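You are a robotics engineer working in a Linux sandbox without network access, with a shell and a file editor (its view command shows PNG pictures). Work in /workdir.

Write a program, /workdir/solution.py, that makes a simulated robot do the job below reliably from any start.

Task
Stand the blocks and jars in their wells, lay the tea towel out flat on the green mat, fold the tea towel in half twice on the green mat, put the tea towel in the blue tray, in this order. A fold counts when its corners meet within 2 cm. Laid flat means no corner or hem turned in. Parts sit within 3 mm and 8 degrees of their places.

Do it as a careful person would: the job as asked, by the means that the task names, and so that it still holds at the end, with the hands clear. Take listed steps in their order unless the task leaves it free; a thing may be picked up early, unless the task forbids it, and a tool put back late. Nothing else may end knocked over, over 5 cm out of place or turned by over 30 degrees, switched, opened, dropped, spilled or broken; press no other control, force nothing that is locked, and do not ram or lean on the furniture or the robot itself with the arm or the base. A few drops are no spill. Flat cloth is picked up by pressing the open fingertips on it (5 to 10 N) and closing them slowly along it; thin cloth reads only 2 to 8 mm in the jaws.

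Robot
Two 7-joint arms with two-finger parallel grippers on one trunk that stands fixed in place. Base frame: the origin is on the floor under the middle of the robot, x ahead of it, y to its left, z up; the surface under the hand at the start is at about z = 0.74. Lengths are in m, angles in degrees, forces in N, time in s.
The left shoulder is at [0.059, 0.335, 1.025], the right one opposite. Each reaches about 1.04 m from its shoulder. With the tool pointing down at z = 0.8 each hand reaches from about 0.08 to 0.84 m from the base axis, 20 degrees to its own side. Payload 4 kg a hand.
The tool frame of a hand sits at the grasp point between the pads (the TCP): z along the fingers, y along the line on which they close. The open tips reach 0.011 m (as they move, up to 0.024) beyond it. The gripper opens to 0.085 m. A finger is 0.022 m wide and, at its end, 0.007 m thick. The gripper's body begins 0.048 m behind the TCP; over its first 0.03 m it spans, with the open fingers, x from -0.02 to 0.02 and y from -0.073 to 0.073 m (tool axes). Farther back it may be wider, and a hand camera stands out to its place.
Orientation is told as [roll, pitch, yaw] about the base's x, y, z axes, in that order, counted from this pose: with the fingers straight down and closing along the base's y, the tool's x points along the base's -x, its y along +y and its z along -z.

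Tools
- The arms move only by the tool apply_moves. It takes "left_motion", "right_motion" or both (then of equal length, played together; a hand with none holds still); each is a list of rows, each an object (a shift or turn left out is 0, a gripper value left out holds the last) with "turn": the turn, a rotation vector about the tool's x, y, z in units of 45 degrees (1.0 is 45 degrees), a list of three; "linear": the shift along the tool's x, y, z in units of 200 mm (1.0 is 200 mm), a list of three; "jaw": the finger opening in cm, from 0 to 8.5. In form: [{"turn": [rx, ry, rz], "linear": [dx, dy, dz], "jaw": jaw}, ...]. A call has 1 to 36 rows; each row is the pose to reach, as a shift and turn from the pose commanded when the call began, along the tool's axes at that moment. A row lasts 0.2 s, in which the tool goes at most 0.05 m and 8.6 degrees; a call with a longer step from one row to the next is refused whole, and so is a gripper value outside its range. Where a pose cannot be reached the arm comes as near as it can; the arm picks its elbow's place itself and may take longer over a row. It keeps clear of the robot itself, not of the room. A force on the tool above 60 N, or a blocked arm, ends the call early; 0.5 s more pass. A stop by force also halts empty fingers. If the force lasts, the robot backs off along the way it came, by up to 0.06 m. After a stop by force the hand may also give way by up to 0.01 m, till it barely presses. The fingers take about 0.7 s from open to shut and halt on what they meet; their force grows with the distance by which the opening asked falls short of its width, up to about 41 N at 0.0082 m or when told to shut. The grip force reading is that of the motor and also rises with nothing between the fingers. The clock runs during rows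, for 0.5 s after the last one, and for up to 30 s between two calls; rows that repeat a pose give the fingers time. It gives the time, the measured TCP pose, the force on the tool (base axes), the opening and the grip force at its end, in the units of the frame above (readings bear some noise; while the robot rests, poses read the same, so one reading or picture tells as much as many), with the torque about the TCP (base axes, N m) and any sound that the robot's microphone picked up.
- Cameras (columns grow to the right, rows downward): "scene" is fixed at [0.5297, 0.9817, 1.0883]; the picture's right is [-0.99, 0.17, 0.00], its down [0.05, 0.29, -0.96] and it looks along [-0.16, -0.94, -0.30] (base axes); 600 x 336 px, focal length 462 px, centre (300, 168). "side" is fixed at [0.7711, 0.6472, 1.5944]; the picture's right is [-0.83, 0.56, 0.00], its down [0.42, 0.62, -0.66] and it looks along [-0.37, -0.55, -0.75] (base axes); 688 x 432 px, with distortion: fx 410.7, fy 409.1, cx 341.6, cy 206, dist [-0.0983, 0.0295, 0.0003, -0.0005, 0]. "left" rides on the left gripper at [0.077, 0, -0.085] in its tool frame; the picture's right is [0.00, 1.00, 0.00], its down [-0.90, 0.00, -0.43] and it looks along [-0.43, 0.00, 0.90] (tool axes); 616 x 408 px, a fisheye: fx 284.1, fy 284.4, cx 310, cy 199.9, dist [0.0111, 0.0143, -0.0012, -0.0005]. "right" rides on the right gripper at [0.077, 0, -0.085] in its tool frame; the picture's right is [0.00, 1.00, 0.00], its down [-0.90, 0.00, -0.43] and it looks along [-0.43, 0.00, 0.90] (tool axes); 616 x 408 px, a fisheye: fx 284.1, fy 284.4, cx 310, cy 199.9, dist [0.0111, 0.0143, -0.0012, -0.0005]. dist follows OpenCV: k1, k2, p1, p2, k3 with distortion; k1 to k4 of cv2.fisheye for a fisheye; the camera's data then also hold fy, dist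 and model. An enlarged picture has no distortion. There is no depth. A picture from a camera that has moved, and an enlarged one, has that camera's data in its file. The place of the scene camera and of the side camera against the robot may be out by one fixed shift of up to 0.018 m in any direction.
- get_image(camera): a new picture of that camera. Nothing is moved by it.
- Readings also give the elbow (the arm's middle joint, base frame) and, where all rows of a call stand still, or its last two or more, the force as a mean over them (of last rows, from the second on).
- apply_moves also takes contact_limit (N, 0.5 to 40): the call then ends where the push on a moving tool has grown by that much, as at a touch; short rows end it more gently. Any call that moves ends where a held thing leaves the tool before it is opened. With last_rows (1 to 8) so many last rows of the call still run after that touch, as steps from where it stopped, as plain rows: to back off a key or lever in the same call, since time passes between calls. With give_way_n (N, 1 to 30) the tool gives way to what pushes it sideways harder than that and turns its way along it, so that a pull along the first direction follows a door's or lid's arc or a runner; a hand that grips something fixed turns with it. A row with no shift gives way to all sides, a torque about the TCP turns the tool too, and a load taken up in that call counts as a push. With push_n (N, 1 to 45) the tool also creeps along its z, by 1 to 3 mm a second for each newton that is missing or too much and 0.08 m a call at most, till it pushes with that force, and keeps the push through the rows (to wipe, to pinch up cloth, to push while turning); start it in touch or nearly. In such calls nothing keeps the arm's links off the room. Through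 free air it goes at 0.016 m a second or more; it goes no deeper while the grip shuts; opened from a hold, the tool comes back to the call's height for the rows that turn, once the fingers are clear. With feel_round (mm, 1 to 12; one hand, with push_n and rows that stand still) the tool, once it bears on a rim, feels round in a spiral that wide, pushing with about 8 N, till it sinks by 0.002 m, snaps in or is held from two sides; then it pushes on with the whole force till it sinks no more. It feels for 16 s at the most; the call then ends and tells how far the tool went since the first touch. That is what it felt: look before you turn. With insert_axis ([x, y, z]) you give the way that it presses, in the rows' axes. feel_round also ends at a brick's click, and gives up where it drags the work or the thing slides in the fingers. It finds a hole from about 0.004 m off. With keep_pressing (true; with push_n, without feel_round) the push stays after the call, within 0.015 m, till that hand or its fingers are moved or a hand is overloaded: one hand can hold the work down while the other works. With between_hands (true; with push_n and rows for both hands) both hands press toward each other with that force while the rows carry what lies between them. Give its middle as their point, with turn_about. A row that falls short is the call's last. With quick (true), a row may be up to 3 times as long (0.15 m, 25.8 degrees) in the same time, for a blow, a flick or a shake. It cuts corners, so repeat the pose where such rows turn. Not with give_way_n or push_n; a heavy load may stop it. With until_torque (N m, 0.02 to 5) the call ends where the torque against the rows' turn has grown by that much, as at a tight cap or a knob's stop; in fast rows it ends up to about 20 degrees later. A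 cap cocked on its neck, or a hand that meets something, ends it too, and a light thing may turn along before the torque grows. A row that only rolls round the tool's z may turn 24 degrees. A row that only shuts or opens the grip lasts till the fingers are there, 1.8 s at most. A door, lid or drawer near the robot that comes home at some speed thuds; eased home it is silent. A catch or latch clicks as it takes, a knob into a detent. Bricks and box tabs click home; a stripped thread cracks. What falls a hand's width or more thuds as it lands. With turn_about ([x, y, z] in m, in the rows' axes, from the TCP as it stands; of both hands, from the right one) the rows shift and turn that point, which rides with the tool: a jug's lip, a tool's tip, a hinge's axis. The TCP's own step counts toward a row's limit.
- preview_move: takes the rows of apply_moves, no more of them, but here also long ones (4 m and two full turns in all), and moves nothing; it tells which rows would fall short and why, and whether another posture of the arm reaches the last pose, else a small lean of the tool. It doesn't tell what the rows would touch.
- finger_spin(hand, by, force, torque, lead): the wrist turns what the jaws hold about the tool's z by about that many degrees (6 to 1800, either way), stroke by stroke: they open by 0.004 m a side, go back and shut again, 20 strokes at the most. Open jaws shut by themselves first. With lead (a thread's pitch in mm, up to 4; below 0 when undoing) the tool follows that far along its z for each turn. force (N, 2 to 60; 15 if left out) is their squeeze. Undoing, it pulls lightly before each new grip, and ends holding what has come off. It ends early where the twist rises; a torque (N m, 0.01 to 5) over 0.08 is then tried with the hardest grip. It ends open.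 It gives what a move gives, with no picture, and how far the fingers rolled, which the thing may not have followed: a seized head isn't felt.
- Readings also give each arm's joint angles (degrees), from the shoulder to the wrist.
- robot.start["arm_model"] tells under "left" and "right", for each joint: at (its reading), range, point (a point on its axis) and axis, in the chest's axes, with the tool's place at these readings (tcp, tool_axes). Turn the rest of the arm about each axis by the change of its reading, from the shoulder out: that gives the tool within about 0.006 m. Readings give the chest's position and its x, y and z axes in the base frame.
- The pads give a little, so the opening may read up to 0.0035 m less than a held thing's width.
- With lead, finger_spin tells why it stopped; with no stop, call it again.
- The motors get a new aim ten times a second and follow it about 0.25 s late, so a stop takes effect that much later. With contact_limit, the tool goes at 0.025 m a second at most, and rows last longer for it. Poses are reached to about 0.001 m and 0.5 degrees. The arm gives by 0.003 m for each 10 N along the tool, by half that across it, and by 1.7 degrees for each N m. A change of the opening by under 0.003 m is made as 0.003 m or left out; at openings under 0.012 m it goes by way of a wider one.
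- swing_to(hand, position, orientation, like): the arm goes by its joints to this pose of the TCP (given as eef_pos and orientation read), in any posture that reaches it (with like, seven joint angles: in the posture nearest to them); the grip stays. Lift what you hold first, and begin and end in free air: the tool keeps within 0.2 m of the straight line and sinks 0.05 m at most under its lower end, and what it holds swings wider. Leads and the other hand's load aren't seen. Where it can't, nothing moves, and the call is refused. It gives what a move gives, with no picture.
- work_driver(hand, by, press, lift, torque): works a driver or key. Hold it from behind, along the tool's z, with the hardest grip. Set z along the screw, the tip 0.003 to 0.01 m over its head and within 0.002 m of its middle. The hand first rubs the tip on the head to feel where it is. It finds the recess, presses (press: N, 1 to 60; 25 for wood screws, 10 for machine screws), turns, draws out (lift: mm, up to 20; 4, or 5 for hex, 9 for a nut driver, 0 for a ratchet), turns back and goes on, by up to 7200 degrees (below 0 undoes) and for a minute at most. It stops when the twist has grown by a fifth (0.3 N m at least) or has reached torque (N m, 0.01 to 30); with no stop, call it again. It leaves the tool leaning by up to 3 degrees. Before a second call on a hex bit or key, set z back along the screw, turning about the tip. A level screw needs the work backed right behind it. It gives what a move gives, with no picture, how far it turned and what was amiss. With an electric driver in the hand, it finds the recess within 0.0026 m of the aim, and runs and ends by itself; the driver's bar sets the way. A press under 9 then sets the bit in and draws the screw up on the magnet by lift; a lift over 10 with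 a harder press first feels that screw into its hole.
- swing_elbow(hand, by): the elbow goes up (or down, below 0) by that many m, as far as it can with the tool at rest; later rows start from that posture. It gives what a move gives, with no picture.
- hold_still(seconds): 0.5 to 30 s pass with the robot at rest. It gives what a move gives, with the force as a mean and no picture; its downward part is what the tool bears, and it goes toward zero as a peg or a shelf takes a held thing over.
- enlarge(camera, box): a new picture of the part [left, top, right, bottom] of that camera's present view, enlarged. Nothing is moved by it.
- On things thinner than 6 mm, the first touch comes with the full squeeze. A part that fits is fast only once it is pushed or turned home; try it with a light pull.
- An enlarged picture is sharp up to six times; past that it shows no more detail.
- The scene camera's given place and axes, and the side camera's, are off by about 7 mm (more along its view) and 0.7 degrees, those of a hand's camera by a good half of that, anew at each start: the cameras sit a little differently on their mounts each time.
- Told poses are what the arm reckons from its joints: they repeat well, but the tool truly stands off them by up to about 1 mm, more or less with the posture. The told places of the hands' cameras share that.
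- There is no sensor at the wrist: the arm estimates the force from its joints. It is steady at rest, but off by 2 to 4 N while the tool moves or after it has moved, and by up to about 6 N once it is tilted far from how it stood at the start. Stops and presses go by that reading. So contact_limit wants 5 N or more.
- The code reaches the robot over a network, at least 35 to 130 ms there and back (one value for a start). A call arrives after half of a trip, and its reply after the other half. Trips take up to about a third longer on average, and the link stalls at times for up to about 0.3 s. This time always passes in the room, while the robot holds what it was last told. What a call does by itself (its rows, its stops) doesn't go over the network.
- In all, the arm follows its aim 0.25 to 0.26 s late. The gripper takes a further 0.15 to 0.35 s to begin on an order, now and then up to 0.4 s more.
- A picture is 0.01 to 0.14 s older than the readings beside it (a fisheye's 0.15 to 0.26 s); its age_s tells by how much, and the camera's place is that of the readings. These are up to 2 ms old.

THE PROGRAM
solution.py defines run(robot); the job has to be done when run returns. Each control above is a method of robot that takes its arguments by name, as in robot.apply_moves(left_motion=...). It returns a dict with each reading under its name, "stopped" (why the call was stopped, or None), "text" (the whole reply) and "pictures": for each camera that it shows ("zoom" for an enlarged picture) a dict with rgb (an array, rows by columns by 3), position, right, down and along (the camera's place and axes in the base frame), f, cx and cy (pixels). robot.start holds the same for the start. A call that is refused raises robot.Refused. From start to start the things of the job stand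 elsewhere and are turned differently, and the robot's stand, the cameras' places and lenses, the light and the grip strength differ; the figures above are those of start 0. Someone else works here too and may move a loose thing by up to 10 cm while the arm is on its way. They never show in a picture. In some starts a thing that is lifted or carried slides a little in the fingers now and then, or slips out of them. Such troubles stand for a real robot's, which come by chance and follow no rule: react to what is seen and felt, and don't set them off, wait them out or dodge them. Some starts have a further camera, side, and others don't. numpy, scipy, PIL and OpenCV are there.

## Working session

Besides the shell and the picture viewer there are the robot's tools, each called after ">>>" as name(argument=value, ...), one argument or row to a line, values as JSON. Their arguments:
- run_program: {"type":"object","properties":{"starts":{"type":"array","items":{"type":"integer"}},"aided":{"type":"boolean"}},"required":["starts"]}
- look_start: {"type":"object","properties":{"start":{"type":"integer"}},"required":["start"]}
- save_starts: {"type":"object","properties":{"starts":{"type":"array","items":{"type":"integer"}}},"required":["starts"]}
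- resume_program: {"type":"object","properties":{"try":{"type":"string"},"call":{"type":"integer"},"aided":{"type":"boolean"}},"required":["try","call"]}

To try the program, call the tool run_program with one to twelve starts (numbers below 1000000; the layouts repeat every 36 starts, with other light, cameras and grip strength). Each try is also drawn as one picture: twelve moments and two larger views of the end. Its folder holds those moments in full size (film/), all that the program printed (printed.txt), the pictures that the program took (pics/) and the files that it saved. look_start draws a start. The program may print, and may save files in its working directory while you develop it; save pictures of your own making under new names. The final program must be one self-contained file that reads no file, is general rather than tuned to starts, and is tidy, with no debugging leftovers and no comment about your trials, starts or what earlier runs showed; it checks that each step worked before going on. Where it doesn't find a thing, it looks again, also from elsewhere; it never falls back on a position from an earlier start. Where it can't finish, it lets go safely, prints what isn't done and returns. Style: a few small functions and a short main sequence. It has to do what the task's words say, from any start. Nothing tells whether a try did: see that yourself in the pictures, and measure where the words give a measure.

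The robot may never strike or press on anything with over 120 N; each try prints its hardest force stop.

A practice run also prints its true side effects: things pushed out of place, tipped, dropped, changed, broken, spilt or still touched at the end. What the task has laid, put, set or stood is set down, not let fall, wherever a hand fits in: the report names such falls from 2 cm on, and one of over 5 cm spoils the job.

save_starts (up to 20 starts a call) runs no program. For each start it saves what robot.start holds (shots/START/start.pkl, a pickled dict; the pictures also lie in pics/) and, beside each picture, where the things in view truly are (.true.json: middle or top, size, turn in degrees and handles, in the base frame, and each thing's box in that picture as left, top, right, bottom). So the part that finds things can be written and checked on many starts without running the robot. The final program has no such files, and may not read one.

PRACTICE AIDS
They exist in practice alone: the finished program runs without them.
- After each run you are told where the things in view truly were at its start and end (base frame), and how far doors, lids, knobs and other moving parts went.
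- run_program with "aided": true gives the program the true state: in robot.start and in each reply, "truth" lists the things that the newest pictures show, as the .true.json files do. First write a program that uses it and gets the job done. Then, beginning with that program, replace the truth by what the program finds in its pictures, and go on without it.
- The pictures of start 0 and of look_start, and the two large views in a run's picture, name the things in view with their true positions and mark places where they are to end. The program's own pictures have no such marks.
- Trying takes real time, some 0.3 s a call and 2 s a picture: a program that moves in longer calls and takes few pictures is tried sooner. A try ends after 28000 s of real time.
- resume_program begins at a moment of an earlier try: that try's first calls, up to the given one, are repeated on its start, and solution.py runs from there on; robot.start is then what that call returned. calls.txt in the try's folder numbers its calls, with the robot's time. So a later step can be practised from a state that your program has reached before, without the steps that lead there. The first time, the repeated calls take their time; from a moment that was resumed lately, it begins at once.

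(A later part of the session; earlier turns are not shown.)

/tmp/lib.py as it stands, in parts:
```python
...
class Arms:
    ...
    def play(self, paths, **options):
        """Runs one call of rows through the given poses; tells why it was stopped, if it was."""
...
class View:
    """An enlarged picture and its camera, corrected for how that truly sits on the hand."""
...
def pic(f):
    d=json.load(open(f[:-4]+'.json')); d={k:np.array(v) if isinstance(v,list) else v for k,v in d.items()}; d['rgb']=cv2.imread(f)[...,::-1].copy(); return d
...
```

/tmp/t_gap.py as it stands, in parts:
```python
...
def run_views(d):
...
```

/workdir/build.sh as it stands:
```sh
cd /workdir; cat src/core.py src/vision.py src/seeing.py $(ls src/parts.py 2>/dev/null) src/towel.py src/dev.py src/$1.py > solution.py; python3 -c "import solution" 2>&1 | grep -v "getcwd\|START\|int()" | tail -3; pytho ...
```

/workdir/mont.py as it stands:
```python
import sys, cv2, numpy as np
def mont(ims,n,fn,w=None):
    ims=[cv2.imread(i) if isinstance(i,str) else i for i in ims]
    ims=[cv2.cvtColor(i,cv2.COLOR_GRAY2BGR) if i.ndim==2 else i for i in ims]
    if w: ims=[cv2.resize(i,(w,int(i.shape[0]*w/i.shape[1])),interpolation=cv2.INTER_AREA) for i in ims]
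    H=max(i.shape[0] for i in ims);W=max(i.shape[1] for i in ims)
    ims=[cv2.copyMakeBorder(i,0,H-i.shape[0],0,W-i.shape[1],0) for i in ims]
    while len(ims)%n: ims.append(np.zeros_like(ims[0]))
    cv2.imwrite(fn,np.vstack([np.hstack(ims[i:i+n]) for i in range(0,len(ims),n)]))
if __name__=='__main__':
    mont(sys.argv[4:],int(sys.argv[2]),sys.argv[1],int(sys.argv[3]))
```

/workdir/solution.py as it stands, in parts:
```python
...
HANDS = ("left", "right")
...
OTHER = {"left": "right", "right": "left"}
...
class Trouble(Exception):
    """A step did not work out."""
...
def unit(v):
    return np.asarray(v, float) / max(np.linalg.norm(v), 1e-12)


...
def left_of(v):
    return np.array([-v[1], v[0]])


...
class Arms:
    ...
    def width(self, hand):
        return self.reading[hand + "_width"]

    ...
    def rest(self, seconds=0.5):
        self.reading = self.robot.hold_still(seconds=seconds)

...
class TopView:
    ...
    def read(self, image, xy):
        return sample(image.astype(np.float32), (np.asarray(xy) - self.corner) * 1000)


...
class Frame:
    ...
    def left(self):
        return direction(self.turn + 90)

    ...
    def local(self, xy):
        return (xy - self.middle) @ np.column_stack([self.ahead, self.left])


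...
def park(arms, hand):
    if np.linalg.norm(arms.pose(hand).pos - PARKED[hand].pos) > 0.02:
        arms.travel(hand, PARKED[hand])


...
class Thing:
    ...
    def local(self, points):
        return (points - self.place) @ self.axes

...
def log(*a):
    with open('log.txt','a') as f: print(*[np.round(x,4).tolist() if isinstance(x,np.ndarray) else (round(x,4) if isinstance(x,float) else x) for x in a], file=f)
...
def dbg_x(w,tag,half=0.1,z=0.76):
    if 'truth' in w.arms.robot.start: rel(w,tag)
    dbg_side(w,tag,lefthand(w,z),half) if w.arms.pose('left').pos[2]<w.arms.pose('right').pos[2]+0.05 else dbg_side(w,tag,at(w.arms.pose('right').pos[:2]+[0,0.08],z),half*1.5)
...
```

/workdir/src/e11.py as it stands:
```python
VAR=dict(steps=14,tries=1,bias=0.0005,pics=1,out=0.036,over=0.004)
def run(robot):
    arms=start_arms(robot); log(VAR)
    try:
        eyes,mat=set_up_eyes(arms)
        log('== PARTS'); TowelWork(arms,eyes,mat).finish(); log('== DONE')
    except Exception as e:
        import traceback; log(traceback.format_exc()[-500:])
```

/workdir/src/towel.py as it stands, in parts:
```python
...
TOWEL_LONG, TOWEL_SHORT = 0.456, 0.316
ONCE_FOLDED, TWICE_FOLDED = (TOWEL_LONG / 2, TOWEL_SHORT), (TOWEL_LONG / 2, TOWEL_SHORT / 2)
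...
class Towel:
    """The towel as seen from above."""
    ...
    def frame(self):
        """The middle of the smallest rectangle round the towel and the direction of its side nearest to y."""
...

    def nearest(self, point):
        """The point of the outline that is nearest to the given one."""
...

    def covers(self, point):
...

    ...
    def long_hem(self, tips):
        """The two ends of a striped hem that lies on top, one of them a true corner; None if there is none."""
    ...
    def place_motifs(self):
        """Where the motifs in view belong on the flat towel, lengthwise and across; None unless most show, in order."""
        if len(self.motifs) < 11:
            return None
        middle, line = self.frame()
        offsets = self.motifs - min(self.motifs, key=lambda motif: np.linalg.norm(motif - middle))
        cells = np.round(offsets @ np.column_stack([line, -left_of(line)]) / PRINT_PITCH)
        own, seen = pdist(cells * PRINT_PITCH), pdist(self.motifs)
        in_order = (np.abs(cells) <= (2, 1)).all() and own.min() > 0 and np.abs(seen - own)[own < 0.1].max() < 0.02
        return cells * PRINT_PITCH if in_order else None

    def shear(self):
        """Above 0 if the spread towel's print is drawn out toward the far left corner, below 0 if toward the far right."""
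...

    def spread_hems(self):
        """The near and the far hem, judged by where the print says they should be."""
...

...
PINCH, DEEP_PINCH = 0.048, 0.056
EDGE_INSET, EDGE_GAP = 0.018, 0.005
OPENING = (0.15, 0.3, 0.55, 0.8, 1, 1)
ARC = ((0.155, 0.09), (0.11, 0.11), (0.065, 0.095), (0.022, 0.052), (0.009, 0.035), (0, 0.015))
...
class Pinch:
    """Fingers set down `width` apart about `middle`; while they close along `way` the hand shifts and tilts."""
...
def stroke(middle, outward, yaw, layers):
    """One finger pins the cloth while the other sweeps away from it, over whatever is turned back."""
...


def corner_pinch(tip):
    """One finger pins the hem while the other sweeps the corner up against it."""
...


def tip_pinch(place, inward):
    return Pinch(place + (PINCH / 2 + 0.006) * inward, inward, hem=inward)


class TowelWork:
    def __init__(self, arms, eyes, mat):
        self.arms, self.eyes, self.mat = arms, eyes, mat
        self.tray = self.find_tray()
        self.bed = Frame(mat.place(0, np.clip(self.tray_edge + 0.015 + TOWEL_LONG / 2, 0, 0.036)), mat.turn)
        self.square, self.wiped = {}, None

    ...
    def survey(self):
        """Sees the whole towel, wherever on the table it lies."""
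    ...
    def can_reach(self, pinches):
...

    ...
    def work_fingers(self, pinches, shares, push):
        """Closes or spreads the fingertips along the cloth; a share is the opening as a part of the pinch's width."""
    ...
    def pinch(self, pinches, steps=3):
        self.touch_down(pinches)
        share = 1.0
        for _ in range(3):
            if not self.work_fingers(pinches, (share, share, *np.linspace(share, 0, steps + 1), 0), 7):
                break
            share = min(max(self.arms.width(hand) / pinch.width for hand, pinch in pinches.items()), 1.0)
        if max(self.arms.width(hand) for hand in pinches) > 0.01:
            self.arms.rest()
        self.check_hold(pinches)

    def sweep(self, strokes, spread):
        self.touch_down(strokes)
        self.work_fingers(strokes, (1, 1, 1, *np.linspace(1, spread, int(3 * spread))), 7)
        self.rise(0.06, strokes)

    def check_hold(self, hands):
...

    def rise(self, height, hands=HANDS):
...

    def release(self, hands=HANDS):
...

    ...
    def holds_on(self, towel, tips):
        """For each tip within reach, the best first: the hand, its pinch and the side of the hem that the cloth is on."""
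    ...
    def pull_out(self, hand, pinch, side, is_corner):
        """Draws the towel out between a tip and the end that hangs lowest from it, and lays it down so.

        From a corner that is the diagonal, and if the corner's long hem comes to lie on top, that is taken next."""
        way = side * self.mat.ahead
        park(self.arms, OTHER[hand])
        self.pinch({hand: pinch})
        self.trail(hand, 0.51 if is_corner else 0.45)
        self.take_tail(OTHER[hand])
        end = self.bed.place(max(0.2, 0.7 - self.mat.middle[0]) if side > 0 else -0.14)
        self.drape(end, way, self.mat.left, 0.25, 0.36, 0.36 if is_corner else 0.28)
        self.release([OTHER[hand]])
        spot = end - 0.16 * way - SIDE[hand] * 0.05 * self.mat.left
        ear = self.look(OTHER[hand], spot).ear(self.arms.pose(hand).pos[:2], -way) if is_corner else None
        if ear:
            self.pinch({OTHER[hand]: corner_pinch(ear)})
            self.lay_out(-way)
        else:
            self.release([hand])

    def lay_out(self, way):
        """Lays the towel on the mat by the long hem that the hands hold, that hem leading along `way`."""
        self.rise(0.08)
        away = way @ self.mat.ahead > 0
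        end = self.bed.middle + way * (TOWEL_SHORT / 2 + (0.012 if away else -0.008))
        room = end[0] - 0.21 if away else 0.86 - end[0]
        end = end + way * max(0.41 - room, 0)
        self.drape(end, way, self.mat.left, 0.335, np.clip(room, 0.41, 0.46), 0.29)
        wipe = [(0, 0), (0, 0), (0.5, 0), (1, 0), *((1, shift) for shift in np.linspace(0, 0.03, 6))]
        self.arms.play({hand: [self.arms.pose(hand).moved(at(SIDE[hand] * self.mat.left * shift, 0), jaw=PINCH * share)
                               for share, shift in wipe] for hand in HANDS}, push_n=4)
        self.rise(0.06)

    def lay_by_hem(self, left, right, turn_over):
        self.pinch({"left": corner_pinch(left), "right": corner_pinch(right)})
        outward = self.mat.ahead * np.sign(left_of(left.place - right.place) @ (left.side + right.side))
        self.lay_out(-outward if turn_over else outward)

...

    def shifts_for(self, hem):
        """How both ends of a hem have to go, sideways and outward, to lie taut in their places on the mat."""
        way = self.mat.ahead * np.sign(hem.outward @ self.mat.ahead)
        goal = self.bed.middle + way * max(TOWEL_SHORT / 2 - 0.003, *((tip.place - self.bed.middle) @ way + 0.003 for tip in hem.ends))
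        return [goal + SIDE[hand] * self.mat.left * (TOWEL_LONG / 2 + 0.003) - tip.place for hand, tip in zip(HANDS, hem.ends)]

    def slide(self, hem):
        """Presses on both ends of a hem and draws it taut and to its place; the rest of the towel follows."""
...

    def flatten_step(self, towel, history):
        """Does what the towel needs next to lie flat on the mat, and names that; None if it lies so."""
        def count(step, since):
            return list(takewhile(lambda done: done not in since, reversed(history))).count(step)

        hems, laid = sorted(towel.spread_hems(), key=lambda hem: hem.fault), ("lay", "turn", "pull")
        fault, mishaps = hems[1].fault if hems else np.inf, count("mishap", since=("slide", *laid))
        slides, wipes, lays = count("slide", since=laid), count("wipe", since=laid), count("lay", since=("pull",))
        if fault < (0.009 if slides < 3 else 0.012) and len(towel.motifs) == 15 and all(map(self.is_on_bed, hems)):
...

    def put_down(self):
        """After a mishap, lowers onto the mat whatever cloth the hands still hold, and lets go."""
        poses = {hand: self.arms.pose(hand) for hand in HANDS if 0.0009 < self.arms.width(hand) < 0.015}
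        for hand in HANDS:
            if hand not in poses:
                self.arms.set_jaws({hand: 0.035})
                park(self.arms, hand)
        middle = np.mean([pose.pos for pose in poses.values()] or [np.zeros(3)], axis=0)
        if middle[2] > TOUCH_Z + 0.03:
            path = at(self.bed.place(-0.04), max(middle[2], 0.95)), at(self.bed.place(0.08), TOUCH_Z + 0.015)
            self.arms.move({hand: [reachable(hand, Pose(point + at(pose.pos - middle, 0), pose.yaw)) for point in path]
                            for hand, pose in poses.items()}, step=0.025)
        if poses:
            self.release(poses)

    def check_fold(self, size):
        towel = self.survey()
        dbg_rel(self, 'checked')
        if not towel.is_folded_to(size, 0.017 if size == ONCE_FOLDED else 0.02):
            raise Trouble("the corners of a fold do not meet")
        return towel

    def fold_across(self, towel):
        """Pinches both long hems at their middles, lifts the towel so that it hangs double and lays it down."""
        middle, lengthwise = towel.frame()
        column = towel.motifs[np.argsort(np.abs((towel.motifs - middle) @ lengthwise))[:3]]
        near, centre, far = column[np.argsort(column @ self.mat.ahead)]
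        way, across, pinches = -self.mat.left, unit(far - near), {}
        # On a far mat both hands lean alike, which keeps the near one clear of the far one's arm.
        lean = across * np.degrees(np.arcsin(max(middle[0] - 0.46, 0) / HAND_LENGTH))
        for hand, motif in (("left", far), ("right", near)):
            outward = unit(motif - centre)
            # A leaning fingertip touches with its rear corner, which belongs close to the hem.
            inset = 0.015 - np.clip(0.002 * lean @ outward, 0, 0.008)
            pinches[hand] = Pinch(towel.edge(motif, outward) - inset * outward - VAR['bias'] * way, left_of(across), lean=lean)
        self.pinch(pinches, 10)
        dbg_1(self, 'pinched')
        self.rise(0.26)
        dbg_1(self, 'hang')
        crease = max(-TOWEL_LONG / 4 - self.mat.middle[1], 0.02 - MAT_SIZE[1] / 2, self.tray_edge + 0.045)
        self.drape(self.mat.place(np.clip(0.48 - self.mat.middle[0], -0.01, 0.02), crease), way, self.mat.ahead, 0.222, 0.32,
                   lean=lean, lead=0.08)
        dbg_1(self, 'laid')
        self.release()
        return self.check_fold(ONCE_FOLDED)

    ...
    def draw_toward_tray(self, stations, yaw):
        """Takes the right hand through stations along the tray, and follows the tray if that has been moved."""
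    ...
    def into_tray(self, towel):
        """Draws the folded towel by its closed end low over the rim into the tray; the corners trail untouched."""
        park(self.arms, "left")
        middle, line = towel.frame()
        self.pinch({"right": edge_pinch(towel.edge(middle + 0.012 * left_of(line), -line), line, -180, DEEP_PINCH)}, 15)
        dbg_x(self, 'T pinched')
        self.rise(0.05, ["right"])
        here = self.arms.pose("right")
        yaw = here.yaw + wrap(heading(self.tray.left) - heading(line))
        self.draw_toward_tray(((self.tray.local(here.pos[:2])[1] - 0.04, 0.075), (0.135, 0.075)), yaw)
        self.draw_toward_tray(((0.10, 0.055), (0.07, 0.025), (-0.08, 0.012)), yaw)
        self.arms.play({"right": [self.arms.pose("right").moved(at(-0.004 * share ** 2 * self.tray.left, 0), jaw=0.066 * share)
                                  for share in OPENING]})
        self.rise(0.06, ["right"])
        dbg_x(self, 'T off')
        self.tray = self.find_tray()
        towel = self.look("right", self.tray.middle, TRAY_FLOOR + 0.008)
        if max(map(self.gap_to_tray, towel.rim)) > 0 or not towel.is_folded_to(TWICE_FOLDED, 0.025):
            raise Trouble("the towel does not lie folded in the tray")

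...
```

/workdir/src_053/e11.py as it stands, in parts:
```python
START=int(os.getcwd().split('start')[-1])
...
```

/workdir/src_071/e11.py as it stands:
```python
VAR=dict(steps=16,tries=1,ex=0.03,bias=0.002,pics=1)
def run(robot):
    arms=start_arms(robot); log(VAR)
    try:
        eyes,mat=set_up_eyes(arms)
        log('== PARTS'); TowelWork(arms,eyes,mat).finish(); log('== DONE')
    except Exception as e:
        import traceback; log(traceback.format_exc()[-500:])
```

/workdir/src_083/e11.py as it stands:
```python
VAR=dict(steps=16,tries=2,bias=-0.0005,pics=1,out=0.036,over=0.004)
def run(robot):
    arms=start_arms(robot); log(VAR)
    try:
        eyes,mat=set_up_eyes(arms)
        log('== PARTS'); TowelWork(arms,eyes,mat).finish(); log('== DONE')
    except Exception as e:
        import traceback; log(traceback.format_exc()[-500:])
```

View /workdir/v/m.png

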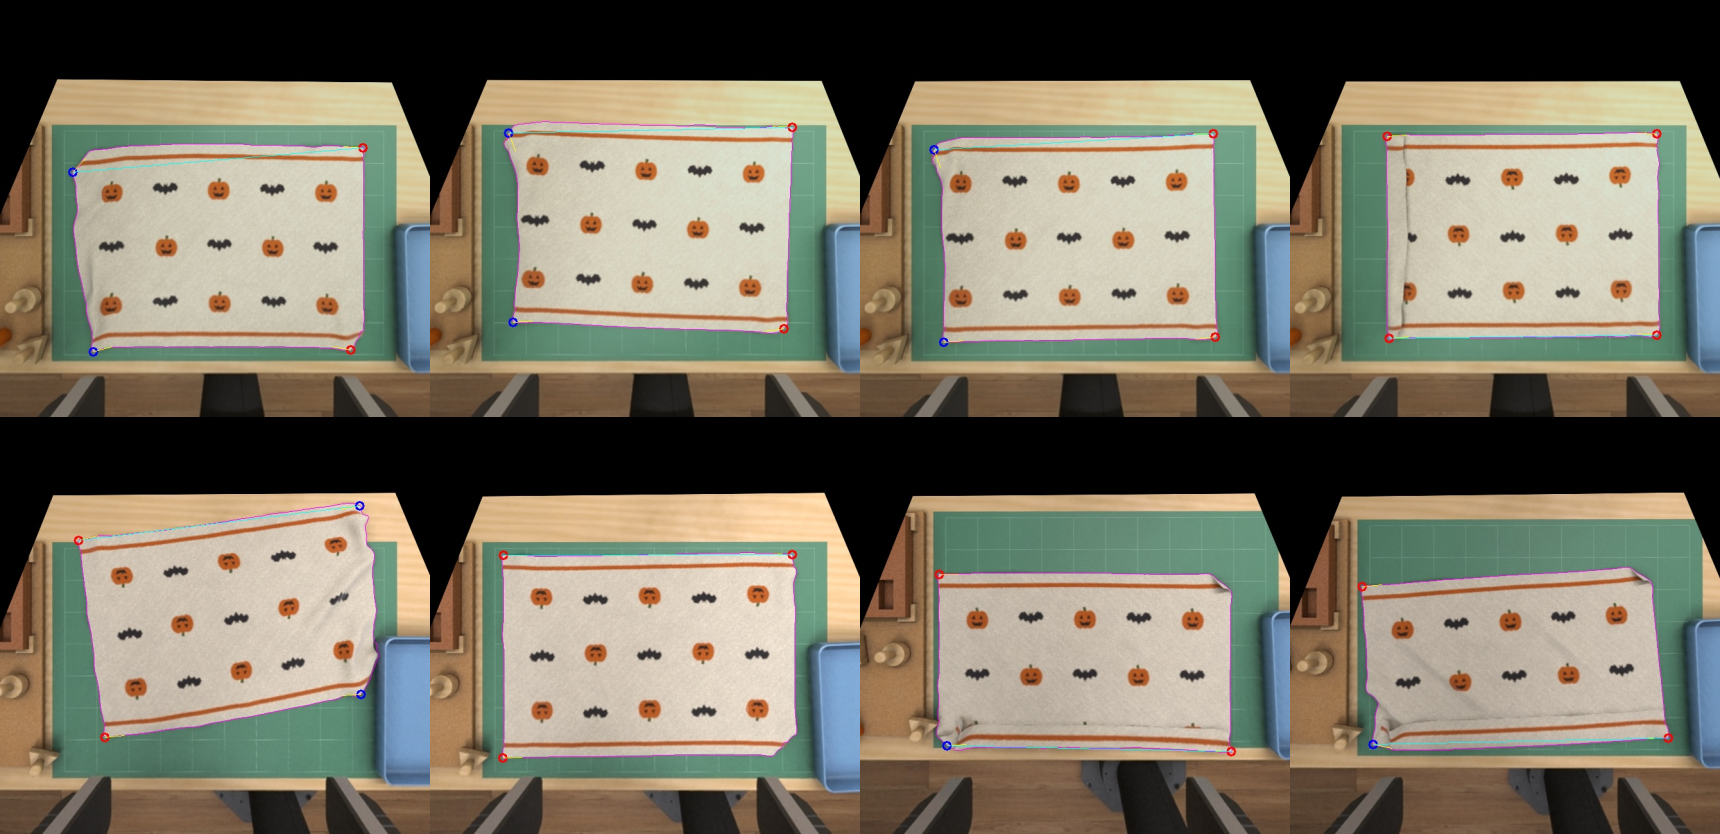

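```bash
cd /workdir && cp -r src src_084pre && python3 - <<'EOF'
import re
s=open('src/towel.py').read()
def rep(a,b,n=1):
    global s
    assert s.count(a)==n,(a,s.count(a))
    s=s.replace(a,b)
# two rows of motifs are enough
rep('''None unless most show, in order."""
        if len(self.motifs) < 11:
            return None
        middle, line = self.frame()
        offsets = self.motifs - min(self.motifs, key=lambda motif: np.linalg.norm(motif - middle))
''','''None unless most show, in order."""
        bats = self.motifs[self.top.read(ndimage.maximum_filter(self.orange, 15), self.motifs) < 0.5]
        if len(self.motifs) < 9 or not len(bats) or self.area < 0.72 * TOWEL_LONG * TOWEL_SHORT:
            return None
        middle, line = self.frame()
        offsets = self.motifs - min(bats, key=lambda bat: np.linalg.norm(bat - middle))
''')
rep("self.square, self.wiped = {}, None","self.square, self.wiped, self.led = {}, None, None")
# pinch: chew
rep('''        if max(self.arms.width(hand) for hand in pinches) > 0.01:
            self.arms.rest()
        self.check_hold(pinches)
''','''        if max(self.arms.width(hand) for hand in pinches) > 0.004:
            self.arms.rest()
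        for hand, pinch in pinches.items():
            self.bite_again(hand, pinch)
        self.check_hold(pinches)

    def bite_again(self, hand, pinch):
        """A fold that props the jaws open leaves the other layers loose, so the jaws ease and shut till it gives."""
        for _ in range(3):
            share = self.arms.width(hand) / pinch.width
            if self.arms.width(hand) < VAR['jam']:
                return
            self.work_fingers({hand: pinch}, (share, *[min(share + 0.2, 1)] * 3, 0, 0, 0), 7)
            self.arms.rest()
            log('chew', hand, round(share * pinch.width * 1000, 1), self.arms.width(hand) * 1000)
''')
rep('''    def lay_out(self, way):
        """Lays the towel on the mat by the long hem that the hands hold, that hem leading along `way`."""
        self.rise(0.08)
''','''    def lay_out(self, way):
        """Lays the towel on the mat by the long hem that the hands hold, that hem leading along `way`."""
        self.led = way
        self.rise(0.08)
''')
rep('''np.clip(room, 0.41, 0.46), 0.29)
        wipe = [''','''np.clip(room, 0.41, 0.46), 0.29)

    def smooth_corners(self):
        """Lets go of the hem's corners with the fingertips pressed on them, and strokes them out sideways."""
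        wipe = [''')
rep('''            self.lay_out(-way)
        else:''','''            self.lay_out(-way)
            self.smooth_corners()
        else:''')
a=s.index('    def lay_by_hem'); b=s.index('    def shifts_for')
s=s[:a]+'''    def lay_by_hem(self, left, right, turn_over=False):
        """Lifts the towel by a long hem and lays it anew. Turning it over leaves that hem loosely folded back."""
        self.pinch({"left": corner_pinch(left), "right": corner_pinch(right)})
        outward = self.mat.ahead * np.sign(left_of(left.place - right.place) @ (left.side + right.side))
        self.lay_out(-outward if turn_over else outward)
        if turn_over:
            self.release()
        else:
            self.smooth_corners()

    def wipe(self, towel, hem):
        """Sweeps open what is turned in at a hem's worst spot."""
        edge = towel.nearest(hem.worst)
        outward = unit(hem.worst - edge)
        along = left_of(outward)
        hand = "left" if self.bed.local(hem.worst)[1] > 0 else "right"
        park(self.arms, OTHER[hand])
        self.wiped = edge + 0.005 * outward
        start = edge - (min(hem.fault, 0.042) + 0.024) * outward + 0.015 * (unit(towel.middle - edge) @ along) * along
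        self.sweep({hand: stroke(start, outward, -180, 1)}, 6)

'''+s[b:]
a=s.index('    def flatten_step'); b=s.index('    def put_down')
s=s[:a]+'''    def can_lay_by(self, ends):
        return bool(ends) and self.can_reach(dict(zip(HANDS, map(corner_pinch, ends))))

    def next_step(self, towel, done):
        """Names what the towel needs next to lie flat on the mat, with the action for it; None if it lies so."""
        hems = sorted(towel.spread_hems(), key=lambda hem: hem.fault)
        fault = hems[1].fault if hems else np.inf
        laid = next((step for step in reversed(done) if step in LAYINGS), None)
        slides, wipes, misses = (count_since(done, LAYINGS, step) for step in ("slide", "wipe", "miss"))
        mishaps, lays = count_since(done, ("slide", *LAYINGS), "mishap"), count_since(done, ["pull"], *LAYINGS)
        if fault < (0.009 if slides < 3 else 0.012) and len(towel.motifs) == 15 and all(map(self.is_on_bed, hems)):
            # Sheared this way, the lower layer of the first fold juts out by about what it loses round the second.
            log('shear', towel.shear() * 456)
            if towel.shear() < 0.004 or done.count("turn") > 2 or mishaps:
                return None
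            return "turn", lambda: self.lay_by_hem(*hems[0].ends, turn_over=True)
        if hems and laid == "turn":
            hem = min(hems, key=lambda hem: hem.outward @ self.led)
            if 0.013 < hem.fault < 0.065 and misses < 2 and wipes < 6 and not mishaps:
                return "wipe", lambda: self.wipe(towel, hem)
            if self.can_lay_by(hem.ends) and mishaps < 2:
                return "relay", lambda: self.lay_by_hem(*hem.ends)
        may_slide = slides + mishaps - wipes < (5 if fault < 0.012 else 2 if fault < 0.03 and not misses else 0)
        if laid == "relay" and 0.012 < fault < 0.065 and not may_slide and misses < 1 + bool(wipes) and wipes < 6 and not mishaps:
            return "wipe", lambda: self.wipe(towel, hems[1])
        if may_slide:
            return "slide", lambda: self.slide(max(hems, key=lambda hem: hem.fault + max(map(np.linalg.norm, self.shifts_for(hem)))))
        tips = [tip for tip in towel.tips if self.mat.local(tip.place)[0] > -0.202]
        ends = hems[0].ends if hems and hems[0].fault < 0.02 else towel.long_hem(tips) or ()
        ends = sorted(ends, key=lambda tip: -tip.place @ self.mat.left)
        if self.can_lay_by(ends) and towel.area > 0.06 and lays < 7 and mishaps < 2:
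            return "turn" if misses else "relay" if hems else "lay", lambda: self.lay_by_hem(*ends, turn_over=bool(misses))
        holds = self.holds_on(towel, tips)
        return "pull", lambda: self.pull_out(*holds[mishaps // 2 % len(holds)])

    def flatten(self):
        done, towel = [], self.survey()
        while step := self.next_step(towel, done):
            if len(done) >= VAR['steps']:
                raise Trouble("the towel does not lie flat")
            name, action = step
            try:
                action()
            except Trouble as trouble:
                print(f"Trying again: {trouble}.")
                log('TROUBLE', trouble)
                name = "mishap"
                self.put_down()
            towel = self.survey()
            done.append("miss" if name == "wipe" and not towel.covers(self.wiped) else name)
            log('==', done[-1])
        return towel

'''+s[b:]
rep('''def tip_pinch(place, inward):
    return Pinch(place + (PINCH / 2 + 0.006) * inward, inward, hem=inward)
''','''def tip_pinch(place, inward):
    return Pinch(place + (PINCH / 2 + 0.006) * inward, inward, hem=inward)


def count_since(done, ends, *steps):
    """How many of the given steps have been done since the last one that is among `ends`."""
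    return sum(step in steps for step in takewhile(lambda step: step not in ends, reversed(done)))
''')
rep('OPENING = (','LAYINGS = ("pull", "lay", "relay", "turn")\nOPENING = (')
rep("left_of(across), lean=lean)","left_of(across), width=VAR['w1'], lean=lean)")
rep("0.017 if size == ONCE_FOLDED else 0.02)","0.024 if size == ONCE_FOLDED else 0.03)")
rep('''        self.draw_toward_tray(((self.tray.local(here.pos[:2])[1] - 0.04, 0.075), (0.135, 0.075)), yaw)
        self.draw_toward_tray(((0.10, 0.055), (0.07, 0.025), (-0.08, 0.012)), yaw)
''','''        if START % 2:
            self.draw_toward_tray(((self.tray.local(here.pos[:2])[1] - 0.04, 0.075), (0.135, 0.075)), yaw)
            dbg_x(self, 'T rim')
            self.draw_toward_tray(((0.10, 0.055), (0.07, 0.025), (-0.08, 0.012)), yaw)
        else:
            self.draw_toward_tray(((self.tray.local(here.pos[:2])[1] - 0.04, 0.085), (0.135, 0.12)), yaw)
            dbg_x(self, 'T rim')
            self.draw_toward_tray(((0.10, 0.14), (0.0, 0.14), (-0.05, 0.10), (-0.075, 0.045), (-0.08, 0.012)), yaw)
        dbg_x(self, 'T down')
''')
open('src/towel.py','w').write(s)
EOF
sed -i '1s/.*/VAR=dict(steps=20,tries=1,bias=0.0005,pics=1,out=0.036,over=0.004,jam=0.0095,w1=0.043)/' src/e11.py; bash bx.sh e11; python3 -m py_compile solution.py; cat bx.sh; ls /tmp/*.py; head -c 600 runs/083_start237/log.txt; grep -n 'def park' -A12 src/*.py | head -30
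```

```text
undefined {}
cd /workdir; cat src/{core,vision,seeing,parts,towel,dev,xlib,$1}.py > solution.py; python3 /tmp/names.py solution.py | head -1
/tmp/a.py
/tmp/b.py
/tmp/c.py
/tmp/d.py
/tmp/e.py
/tmp/f1.py
/tmp/f1pic.py
/tmp/f2.py
/tmp/f3.py
/tmp/f4.py
/tmp/fl.py
/tmp/g.py
/tmp/h.py
/tmp/j.py
/tmp/j2.py
/tmp/j3.py
/tmp/j4.py
/tmp/k.py
/tmp/lib.py
/tmp/m1.py
/tmp/names.py
/tmp/pre.py
/tmp/t.py
/tmp/t_gap.py
/tmp/t_h.py
/tmp/t_sh.py
/tmp/tr.py
/tmp/w.py
/tmp/z.py
{'steps': 14, 'tries': 1, 'bias': 0.0005, 'pics': 1, 'out': 0.036, 'over': 0.004}
# 1 swing_to 9s 6.9 r [0.4495 -0.4002 0.9699] [-0.2 -0.1 -179.8] F[0.1 -0.2 -0.2] w0.0851 g0 e[0.18 -0.36 1.43]  
# 2 swing_to 11s 14.1 l [0.5105 0.0999 1.0665] [-0.2 0.0 -179.9] F[2.9 0.5 -0.2] w0.0851 g0 e[0.23 0.25 1.4]  
# 3 enlarge 4s    
# 4 swing_to 3s 16.2 l [0.6521 0.1694 1.036] [-0.2 -0.1 -179.9] F[-0.1 -2.2 0.7] w0.0851 g0 e[0.35 0.25 1.32]  
# 5 enlarge 3s    
# 6 swing_to 6s 20.9 l [0.605 0.0547 0.9984] [0.0 0.0 89.9] F[1.5 -1.5 1.0] w0.0851 g0 e[0.33 0.2 1.32]  
# 7 enlarge 3s    
# 8 swing_to 3s 23src/vision.py:243:def park(arms, hand):
src/vision.py-244-    if np.linalg.norm(arms.pose(hand).pos - PARKED[hand].pos) > 0.02:
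src/vision.py-245-        arms.travel(hand, PARKED[hand])
src/vision.py-246-
src/vision.py-247-
src/vision.py-248-def set_up_eyes(arms):
src/vision.py-249-    """Both hand cameras, calibrated on the mat, and the mat."""
src/vision.py-250-    eyes = {hand: Eye(arms, hand) for hand in HANDS}
src/vision.py-251-    park(arms, "right")
src/vision.py-252-    mat = eyes["left"].calibrate(eyes["left"].find_mat([(0.5, 0.1), (0.45, 0.4), (0.45, -0.15)]), 0.02, STATIONS["left"])
src/vision.py-253-    park(arms, "left")
src/vision.py-254-    eyes["right"].find_mat([mat.middle, mat.place(0, -0.1)])
src/vision.py-255-    eyes["right"].calibrate(mat, 0.00002, STATIONS["right"])
```

```bash
cd /workdir && python3 - <<'EOF'
s=open('src/towel.py').read()
a=s.index('    def bite_again'); b=s.index('    def sweep')
s=s[:a]+'''    def bite_again(self, hand, way):
        """A fold that props the jaws open leaves the other layers loose, so the jaws ease and shut till it gives."""
        for _ in range(3):
            pose, width = self.arms.pose(hand), self.arms.width(hand)
            if width < VAR['jam']:
                return
            self.arms.play({hand: [replace(pose, jaw=jaw) for jaw in (*[width + 0.011] * 3, 0, 0, 0)]}, push_n=7)
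            self.arms.rest()
            log('chew', hand, width * 1000, self.arms.width(hand) * 1000)

'''+s[b:]
s=s.replace("def bite_again(self, hand, way)","def bite_again(self, hand)").replace('''        for hand, pinch in pinches.items():
            self.bite_again(hand, pinch)''','''        for hand in pinches:
            self.bite_again(hand)''')
open('src/towel.py','w').write(s)
EOF
bash bx.sh e11; cat /tmp/t_sh.py /tmp/lib.py | head -50
```

```text
undefined {}
exec(open('/tmp/t_gap.py').read().split("if __name__")[0])
def arr(s): return np.array(eval(s.replace(' ',',')),float)
for d in sorted(glob.glob('runs/065_*')+glob.glob('runs/073_*')):
    try: L,mat,E,Z=run_views(d)
    except Exception as e: print(d,e); continue
    for m in re.finditer('^== FLAT',L,re.M):
        n,c=re.findall(r'^SEE (\d+).*\nTOWEL (\[\[.*?\]\])',L[:m.start()],re.M)[-1]; c=arr(c)[:,:2]
        r=re.search(r'^TOWEL (\[\[.*?\]\])',L[m.start():],re.M)
        if not r: continue
        r=arr(r.group(1))
        (FL,FR),(NL,NR)=[sorted(p,key=lambda j:-c[j,1]) for p in sorted([(0,1),(3,2)],key=lambda p:-c[list(p),0].mean())]
        e=c[FL]-c[FR]+c[NL]-c[NR]; f=c[FL]-c[NL]+c[FR]-c[NR]
        t=Towel(View(pic(Z[int(n)]),*E['left']),mat,mat.middle)
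        line=t.frame()[1]; columns=t.motifs[np.argsort(t.motifs@line)].reshape(5,3,2)
        seen=np.concatenate([k[np.argsort(-k@left_of(line))] for k in columns]); own=np.array(list(product(range(-2,3),range(-1,2))))*PRINT_PITCH
        A=np.linalg.lstsq(np.insert(own,2,1,axis=1),seen)[0]
        H=t.spread_hems(); (nl,nr),(fl,fr)=[[k.place for k in h.ends] for h in H]
        s2=unit(fl-fr+nl-nr)@unit(fl-nl+fr-nr)
        print(d[-12:],'FL',FL,'true %+5.1f print %+5.1f ends %+5.1f'%(unit(e)@unit(f)*456,unit(A[0])@unit(A[1])*456,s2*456),'dx %+3.0f %+3.0f'%(r[FL,0]-r[FR,0],r[NL,0]-r[NR,0]),'scale',np.linalg.norm(A[:2],axis=1).round(3),'mid',((A[2]*1000-c.mean(0))).round(1))
"""Seat the printing blocks and ink jars, then flatten the tea towel, fold it twice and put it in the tray."""
from dataclasses import dataclass, field, replace
from itertools import product, takewhile

import cv2
import numpy as np
from scipy import ndimage
from scipy.optimize import least_squares
from scipy.spatial.distance import pdist
from scipy.spatial.transform import Rotation

HANDS = ("left", "right")
SIDE = {"left": 1, "right": -1}
OTHER = {"left": "right", "right": "left"}
SHOULDER = {"left": np.array([0.06, 0.33, 1.025]), "right": np.array([0.06, -0.33, 1.025])}
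UPPER_ARM, FOREARM, HAND_LENGTH = 0.4208, 0.3143, 0.3095
FINGERS_DOWN = np.diag([-1.0, 1.0, -1.0])
UP = np.array([0.0, 0.0, 1.0])
TABLE_Z = 0.74
FREE_Z = 0.90
WIDE = 0.085


class Trouble(Exception):
    """A step did not work out."""


# ---------------------------------------------------------------- geometry

def unit(v):
    return np.asarray(v, float) / max(np.linalg.norm(v), 1e-12)
```

```bash
cd /workdir && cat /tmp/t_gap.py | head -24; cat > /tmp/t_pm.py <<'EOF'
exec(open('/tmp/t_gap.py').read().split("if __name__")[0])
for st,ns in ((237,(191,213,87,67)),(218,(64,101,192,260)),(230,(87,230,287)),(236,(188,258))):
    L,mat,E,Z=run_views('runs/083_start%d'%st)
    for n in ns:
        t=Towel(View(pic(Z[n]),*E['left']),mat,mat.middle)
        print(st,n,'%.2f'%(t.area/.456/.316),len(t.motifs),[(round(h.fault*1000),round(h.length*1000),h.outward.round(1).tolist()) for h in t.spread_hems()])
EOF
python3 /tmp/t_pm.py
```

```text
exec(open('/tmp/lib.py').read())
import re,os
VAR=dict(ex=0.03)
def run_views(d):
    L=open(d+'/log.txt').read(); cals=re.findall(r'CAL (\[.*?\]) (\[.*?\])',L); b=eval(cals[0][1]); mat=Frame(np.array(b[3:5]),b[5])
    Z=sorted(glob.glob(d+'/pics/*zoom.png'))
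    calls=[l for l in open(d+'/calls.txt') if 'enlarge' in l]
    E={}
    for h,(a,b),z in zip(HANDS,cals,(Z[0],Z[8])):
        v=View(pic(z)); E[h]=(np.r_[np.radians(eval(a)),eval(b)[:3]],MAT_COLOUR/np.median(v.rgb[green_patch(v)],0))
    ns=[int(x) for x in re.findall(r'^# (\d+) enlarge',L,re.M)]
    return L,mat,E,dict(zip(ns,Z))
if __name__=='__main__':
  for d in sorted(glob.glob('runs/%s_*'%sys.argv[1])):
    if '157' in d: continue
    L,mat,E,Z=run_views(d)
    S=re.findall(r'^SEE (\d+).*\nTOWEL (\[\[.*?\]\])',L,re.M)[-2:]
    for (n,c),h,z in zip(S,HANDS,(0.742,0.752)):
        c=np.array(eval(c.replace(' ',',')))
        t=Towel(View(pic(Z[int(n)]),*E[h]),mat,c[:,:2].mean(0)/1000+[0.08,-0.1],z)
        top=c[0] if c[0,2]>=c[3,2] else c[3]
        print(d[-3:],h,'true',top[0]-c[:,0].min(),c[:,1].max()-top[1],'xy spread %.0f 3d %.0f'%(np.linalg.norm(c[:,None,:2]-c[:,:2],axis=2).max(),np.linalg.norm(c[:,None]-c,axis=2).max()),end=' '); t.corner_gap()
237 191 0.86 10 []
237 213 0.84 10 []
237 87 0.94 14 [(24, 421, [-1.0, -0.1]), (25, 441, [1.0, 0.1])]
237 67 0.58 10 []
218 64 0.61 10 []
218 101 0.67 11 []
218 192 0.85 10 []
218 260 0.86 11 [(3, 452, [-1.0, 0.0]), (54, 432, [1.0, -0.0])]
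230 87 0.78 13 [(48, 404, [-1.0, -0.2]), (105, 432, [1.0, 0.3])]
230 230 0.75 10 []
230 287 0.93 15 [(28, 420, [-1.0, 0.0]), (25, 422, [1.0, 0.0])]
236 188 0.88 13 [(8, 456, [-1.0, -0.1]), (57, 443, [1.0, 0.1])]
236 258 0.54 9 []
```

```bash
cd /workdir && head -3 /tmp/lib.py | cut -c1-80; grep -c 'not len(bats)' /tmp/lib.py; grep -l 'lib.py' *.sh src/*.py 2>/dev/null; (cat src/{core,vision,seeing,parts,towel}.py src/off.py; echo 'def log(*a): pass') > /tmp/lib.py; python3 /tmp/t_pm.py
```

```text
"""Seat the printing blocks and ink jars, then flatten the tea towel, fold it tw
from dataclasses import dataclass, field, replace
from itertools import product, takewhile
0
lib.sh
237 191 0.86 10 [(48, 443, [-1.0, 0.0]), (16, 449, [1.0, -0.0])]
237 213 0.84 10 [(57, 456, [-1.0, -0.1]), (15, 442, [1.0, 0.1])]
237 87 0.94 14 [(24, 421, [-1.0, -0.1]), (25, 441, [1.0, 0.1])]
237 67 0.58 10 []
218 64 0.61 10 []
218 101 0.67 11 []
218 192 0.85 10 [(50, 449, [-1.0, -0.0]), (7, 448, [1.0, 0.0])]
218 260 0.86 11 [(3, 452, [-1.0, 0.0]), (54, 432, [1.0, -0.0])]
230 87 0.78 13 [(48, 404, [-1.0, -0.2]), (105, 432, [1.0, 0.3])]
230 230 0.75 10 [(84, 401, [-1.0, -0.1]), (24, 424, [1.0, 0.1])]
230 287 0.93 15 [(28, 420, [-1.0, 0.0]), (25, 422, [1.0, 0.0])]
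236 188 0.88 13 [(8, 456, [-1.0, -0.1]), (57, 443, [1.0, 0.1])]
236 258 0.54 9 []
```

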